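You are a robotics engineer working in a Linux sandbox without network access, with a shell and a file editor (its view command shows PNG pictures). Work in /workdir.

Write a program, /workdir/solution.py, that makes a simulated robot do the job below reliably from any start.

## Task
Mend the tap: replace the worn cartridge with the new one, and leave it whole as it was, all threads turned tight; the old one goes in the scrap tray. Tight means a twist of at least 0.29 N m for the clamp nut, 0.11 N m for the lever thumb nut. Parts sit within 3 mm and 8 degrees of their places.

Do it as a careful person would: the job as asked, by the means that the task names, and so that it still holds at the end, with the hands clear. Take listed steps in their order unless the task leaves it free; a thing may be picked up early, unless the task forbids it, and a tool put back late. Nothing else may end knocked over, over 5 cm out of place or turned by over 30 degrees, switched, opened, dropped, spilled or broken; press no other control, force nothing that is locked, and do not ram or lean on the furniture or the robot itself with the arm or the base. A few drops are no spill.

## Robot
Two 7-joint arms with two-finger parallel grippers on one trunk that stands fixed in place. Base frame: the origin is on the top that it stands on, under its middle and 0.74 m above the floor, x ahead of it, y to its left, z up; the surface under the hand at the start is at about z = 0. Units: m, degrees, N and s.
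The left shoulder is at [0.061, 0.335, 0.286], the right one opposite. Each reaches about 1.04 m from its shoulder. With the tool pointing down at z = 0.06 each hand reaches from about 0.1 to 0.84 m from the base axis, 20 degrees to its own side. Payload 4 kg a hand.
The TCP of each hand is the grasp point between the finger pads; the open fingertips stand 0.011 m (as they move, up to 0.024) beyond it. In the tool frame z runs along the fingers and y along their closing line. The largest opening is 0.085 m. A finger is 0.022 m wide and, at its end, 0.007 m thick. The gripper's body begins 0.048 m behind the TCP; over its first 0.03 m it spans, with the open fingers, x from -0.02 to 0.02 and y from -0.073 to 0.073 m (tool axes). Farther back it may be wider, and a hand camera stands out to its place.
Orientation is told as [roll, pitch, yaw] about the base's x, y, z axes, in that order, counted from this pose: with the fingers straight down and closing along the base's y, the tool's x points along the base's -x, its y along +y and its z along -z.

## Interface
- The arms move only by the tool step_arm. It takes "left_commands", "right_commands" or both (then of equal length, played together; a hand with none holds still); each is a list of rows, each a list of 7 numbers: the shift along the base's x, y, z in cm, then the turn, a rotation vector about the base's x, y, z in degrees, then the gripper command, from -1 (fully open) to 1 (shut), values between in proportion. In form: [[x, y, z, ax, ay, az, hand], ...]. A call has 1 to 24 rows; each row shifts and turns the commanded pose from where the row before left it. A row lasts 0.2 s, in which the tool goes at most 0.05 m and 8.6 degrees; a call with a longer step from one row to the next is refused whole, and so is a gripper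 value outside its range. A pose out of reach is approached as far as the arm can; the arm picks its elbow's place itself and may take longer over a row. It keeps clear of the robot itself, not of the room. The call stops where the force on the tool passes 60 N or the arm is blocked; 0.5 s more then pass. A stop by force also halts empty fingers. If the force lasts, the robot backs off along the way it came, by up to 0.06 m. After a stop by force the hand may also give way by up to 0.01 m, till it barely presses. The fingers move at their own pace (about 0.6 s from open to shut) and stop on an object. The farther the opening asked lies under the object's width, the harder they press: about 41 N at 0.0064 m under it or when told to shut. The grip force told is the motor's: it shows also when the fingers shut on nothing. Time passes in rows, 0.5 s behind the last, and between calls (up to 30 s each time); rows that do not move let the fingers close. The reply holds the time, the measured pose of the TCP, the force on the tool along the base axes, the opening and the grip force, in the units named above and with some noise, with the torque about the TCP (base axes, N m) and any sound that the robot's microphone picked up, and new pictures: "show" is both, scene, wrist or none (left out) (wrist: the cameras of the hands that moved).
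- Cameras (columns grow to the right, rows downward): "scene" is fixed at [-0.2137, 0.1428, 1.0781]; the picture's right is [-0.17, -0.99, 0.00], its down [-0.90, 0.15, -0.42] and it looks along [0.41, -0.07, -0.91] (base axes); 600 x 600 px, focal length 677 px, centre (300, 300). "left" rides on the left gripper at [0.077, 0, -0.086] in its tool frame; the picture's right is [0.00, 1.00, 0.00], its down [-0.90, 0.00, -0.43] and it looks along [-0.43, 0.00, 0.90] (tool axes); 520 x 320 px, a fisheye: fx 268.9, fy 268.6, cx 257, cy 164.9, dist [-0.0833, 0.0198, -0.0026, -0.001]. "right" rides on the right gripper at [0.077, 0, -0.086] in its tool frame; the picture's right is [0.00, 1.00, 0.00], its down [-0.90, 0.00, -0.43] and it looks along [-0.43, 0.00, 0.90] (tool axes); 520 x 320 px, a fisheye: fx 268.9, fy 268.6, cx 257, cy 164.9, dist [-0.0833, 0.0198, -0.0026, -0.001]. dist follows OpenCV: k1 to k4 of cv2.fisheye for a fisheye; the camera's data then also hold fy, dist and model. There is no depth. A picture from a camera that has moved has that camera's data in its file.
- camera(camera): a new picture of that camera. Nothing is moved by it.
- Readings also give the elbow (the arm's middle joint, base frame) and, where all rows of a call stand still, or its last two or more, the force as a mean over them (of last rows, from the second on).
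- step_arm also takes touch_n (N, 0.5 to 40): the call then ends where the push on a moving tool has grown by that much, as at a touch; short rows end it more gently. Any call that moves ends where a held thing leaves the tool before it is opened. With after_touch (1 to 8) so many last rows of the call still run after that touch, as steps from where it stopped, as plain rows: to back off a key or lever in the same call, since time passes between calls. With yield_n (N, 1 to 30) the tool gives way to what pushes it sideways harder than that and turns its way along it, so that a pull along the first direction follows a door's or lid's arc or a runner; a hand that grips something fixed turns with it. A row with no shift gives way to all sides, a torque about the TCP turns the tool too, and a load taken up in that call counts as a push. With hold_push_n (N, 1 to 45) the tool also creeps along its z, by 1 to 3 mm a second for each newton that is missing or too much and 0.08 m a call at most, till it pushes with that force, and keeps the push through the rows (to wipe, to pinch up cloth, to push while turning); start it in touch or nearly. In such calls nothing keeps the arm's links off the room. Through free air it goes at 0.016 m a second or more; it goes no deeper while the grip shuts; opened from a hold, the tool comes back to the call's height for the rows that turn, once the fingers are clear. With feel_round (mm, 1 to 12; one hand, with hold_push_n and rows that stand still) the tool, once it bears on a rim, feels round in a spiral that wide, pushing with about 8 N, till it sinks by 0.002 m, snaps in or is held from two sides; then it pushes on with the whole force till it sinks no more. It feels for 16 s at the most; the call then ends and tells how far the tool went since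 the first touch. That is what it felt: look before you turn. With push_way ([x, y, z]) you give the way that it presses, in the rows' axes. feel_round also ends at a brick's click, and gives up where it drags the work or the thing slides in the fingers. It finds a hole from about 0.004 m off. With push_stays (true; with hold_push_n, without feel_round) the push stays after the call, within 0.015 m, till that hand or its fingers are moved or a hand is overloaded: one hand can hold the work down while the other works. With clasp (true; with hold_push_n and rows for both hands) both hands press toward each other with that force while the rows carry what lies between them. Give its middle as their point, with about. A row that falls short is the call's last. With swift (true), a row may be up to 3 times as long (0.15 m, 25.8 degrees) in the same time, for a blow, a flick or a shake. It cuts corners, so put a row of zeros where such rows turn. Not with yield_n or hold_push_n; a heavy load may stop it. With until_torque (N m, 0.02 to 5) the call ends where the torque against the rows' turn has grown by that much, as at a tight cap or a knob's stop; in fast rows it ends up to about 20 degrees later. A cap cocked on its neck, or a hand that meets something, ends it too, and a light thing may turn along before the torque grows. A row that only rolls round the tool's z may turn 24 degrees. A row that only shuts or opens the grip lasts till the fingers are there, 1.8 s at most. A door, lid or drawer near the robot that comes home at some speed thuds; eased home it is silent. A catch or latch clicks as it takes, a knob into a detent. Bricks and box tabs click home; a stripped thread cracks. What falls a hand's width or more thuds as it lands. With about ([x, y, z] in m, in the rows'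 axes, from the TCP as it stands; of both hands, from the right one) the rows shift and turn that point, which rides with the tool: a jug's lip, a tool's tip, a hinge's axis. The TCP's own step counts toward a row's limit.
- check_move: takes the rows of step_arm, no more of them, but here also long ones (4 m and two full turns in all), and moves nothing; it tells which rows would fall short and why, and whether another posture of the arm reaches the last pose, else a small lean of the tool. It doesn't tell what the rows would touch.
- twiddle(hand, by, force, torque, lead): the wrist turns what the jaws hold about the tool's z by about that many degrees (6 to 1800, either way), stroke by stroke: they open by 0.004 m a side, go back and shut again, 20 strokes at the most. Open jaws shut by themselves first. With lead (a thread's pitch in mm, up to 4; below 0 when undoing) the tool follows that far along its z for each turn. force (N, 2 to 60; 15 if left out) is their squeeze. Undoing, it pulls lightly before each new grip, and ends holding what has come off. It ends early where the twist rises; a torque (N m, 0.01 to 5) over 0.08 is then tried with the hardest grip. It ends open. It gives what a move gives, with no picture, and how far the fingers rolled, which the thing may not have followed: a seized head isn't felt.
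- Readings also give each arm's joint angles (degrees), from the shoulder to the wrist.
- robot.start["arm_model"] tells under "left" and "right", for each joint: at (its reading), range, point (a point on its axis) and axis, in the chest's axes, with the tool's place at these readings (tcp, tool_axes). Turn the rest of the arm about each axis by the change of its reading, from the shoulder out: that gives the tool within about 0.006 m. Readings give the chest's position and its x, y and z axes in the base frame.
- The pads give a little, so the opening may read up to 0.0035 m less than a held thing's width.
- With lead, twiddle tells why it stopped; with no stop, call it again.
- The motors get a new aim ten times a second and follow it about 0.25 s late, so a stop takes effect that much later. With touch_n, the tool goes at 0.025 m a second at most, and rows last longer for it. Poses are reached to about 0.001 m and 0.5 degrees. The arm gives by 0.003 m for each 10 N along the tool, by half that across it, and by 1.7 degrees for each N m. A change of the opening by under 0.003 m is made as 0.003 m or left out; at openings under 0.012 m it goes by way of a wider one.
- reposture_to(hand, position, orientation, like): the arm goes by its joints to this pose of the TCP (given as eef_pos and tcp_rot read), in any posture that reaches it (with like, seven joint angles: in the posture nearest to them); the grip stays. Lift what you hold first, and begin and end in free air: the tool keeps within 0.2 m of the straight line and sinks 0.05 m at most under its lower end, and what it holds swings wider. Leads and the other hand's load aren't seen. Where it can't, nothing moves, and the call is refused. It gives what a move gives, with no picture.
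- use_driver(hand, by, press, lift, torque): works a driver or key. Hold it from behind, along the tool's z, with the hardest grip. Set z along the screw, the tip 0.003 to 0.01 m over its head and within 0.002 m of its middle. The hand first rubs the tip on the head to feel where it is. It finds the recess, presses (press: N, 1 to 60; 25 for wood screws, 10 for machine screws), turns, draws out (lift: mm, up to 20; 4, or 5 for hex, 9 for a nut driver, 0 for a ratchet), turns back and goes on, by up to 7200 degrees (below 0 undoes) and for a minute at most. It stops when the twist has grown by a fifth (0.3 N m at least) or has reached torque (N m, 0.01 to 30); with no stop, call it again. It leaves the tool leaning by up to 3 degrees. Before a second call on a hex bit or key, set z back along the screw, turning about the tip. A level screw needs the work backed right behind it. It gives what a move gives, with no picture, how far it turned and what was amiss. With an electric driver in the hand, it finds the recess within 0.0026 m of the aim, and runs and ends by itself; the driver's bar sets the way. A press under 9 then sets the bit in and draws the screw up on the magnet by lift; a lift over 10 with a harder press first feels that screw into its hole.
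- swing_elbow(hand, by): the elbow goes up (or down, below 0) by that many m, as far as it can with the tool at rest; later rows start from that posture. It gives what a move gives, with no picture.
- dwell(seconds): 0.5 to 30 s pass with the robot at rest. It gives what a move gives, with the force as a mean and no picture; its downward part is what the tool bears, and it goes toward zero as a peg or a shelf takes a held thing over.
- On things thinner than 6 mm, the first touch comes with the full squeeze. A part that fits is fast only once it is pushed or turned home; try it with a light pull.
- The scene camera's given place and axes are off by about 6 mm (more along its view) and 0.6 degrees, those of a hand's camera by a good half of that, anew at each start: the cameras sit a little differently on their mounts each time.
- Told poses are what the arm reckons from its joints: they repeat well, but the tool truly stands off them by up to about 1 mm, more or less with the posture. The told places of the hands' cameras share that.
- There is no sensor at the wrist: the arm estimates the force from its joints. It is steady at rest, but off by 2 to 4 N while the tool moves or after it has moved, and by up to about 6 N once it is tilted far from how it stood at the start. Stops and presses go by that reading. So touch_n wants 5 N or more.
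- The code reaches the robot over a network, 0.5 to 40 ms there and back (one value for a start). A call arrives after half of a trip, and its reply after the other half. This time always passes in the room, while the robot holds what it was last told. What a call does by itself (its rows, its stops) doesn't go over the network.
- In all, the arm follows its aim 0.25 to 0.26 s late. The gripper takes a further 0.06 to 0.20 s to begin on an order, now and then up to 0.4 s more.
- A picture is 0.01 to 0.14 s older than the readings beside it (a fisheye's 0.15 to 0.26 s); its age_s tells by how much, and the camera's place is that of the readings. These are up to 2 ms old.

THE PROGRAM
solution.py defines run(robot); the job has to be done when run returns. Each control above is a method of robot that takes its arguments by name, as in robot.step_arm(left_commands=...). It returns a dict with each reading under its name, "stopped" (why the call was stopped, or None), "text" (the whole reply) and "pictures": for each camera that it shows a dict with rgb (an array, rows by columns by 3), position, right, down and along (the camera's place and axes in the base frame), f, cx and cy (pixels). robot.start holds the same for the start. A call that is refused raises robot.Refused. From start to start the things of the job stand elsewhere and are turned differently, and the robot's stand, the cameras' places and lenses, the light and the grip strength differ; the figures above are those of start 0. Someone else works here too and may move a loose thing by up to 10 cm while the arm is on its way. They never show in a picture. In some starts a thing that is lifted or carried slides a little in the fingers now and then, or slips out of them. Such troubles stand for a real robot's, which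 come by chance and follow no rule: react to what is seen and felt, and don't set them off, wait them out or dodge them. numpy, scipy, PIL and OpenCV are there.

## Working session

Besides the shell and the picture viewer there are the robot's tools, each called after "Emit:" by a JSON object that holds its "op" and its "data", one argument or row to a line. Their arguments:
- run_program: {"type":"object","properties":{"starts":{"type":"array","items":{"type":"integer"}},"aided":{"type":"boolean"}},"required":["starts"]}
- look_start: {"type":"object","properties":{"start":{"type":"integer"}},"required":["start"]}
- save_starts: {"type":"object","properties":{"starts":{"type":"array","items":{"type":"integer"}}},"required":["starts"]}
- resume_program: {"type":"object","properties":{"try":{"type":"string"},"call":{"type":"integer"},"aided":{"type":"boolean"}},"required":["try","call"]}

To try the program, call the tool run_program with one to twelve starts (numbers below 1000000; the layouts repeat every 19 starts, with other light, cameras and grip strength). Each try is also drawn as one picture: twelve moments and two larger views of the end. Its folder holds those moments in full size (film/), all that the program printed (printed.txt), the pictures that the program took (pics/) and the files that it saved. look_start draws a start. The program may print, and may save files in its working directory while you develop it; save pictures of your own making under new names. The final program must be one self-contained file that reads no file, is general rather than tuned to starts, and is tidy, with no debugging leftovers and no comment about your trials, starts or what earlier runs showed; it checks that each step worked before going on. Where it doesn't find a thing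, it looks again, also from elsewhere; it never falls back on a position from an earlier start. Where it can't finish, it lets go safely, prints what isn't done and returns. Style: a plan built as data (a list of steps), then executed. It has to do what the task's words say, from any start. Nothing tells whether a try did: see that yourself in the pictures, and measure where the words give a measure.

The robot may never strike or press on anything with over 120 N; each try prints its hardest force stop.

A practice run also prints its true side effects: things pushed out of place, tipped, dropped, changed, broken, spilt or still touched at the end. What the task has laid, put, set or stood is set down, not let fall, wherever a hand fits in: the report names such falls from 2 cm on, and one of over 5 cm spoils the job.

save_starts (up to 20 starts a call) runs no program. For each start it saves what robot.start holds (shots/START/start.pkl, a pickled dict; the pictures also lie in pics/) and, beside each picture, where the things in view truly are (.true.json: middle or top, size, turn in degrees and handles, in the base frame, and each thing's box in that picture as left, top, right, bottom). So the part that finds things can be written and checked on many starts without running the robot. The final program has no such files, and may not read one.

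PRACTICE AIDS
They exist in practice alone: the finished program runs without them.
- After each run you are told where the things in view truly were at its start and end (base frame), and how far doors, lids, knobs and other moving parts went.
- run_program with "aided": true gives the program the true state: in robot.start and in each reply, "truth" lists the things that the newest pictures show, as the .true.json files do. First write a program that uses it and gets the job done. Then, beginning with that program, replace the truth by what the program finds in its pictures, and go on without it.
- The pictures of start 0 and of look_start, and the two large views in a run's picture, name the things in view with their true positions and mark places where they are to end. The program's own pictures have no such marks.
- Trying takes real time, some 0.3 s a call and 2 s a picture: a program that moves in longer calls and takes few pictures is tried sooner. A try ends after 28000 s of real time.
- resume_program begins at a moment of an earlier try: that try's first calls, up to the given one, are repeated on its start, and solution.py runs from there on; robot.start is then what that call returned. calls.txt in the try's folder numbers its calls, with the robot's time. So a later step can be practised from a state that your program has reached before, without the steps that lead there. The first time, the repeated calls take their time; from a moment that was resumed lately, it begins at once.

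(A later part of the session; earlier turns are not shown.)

```bash
cd /workdir && ls runs/042_start404/film | head -20; grep -rIl "left the tool" runs/042_start* 2>/dev/null | head; for d in runs/042_start*; do echo "$d $(tail -1 $d/calls.txt) twiddles=$(grep -c twiddle $d/calls.txt)"; done
```

```text
00_0s.png
01_79s.png
02_108s.png
03_157s.png
04_223s.png
05_295s.png
06_407s.png
07_504s.png
08_698s.png
09_974s.png
10_1083s.png
11_1242s.png
runs/042_start400/solution.py
runs/042_start401/solution.py
runs/042_start402/solution.py
runs/042_start403/solution.py
runs/042_start404/solution.py
runs/042_start405/solution.py
runs/042_start406/solution.py
runs/042_start407/solution.py
runs/042_start408/solution.py
runs/042_start409/solution.py
runs/042_start400 564 975.3 s step_arm twiddles=2
runs/042_start401 535 943.1 s step_arm twiddles=2
runs/042_start402 568 966.4 s step_arm twiddles=2
runs/042_start403 718 1086.8 s step_arm twiddles=2
runs/042_start404 726 1241.8 s step_arm twiddles=2
runs/042_start405 418 1317.7 s step_arm twiddles=0
runs/042_start406 589 972.6 s step_arm twiddles=2
runs/042_start407 670 1173.5 s step_arm twiddles=2
runs/042_start408 550 956.7 s step_arm twiddles=2
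runs/042_start409 695 1174.1 s step_arm twiddles=2
runs/042_start410 552 932.5 s step_arm twiddles=2
runs/042_start411 691 1157.6 s step_arm twiddles=2
```

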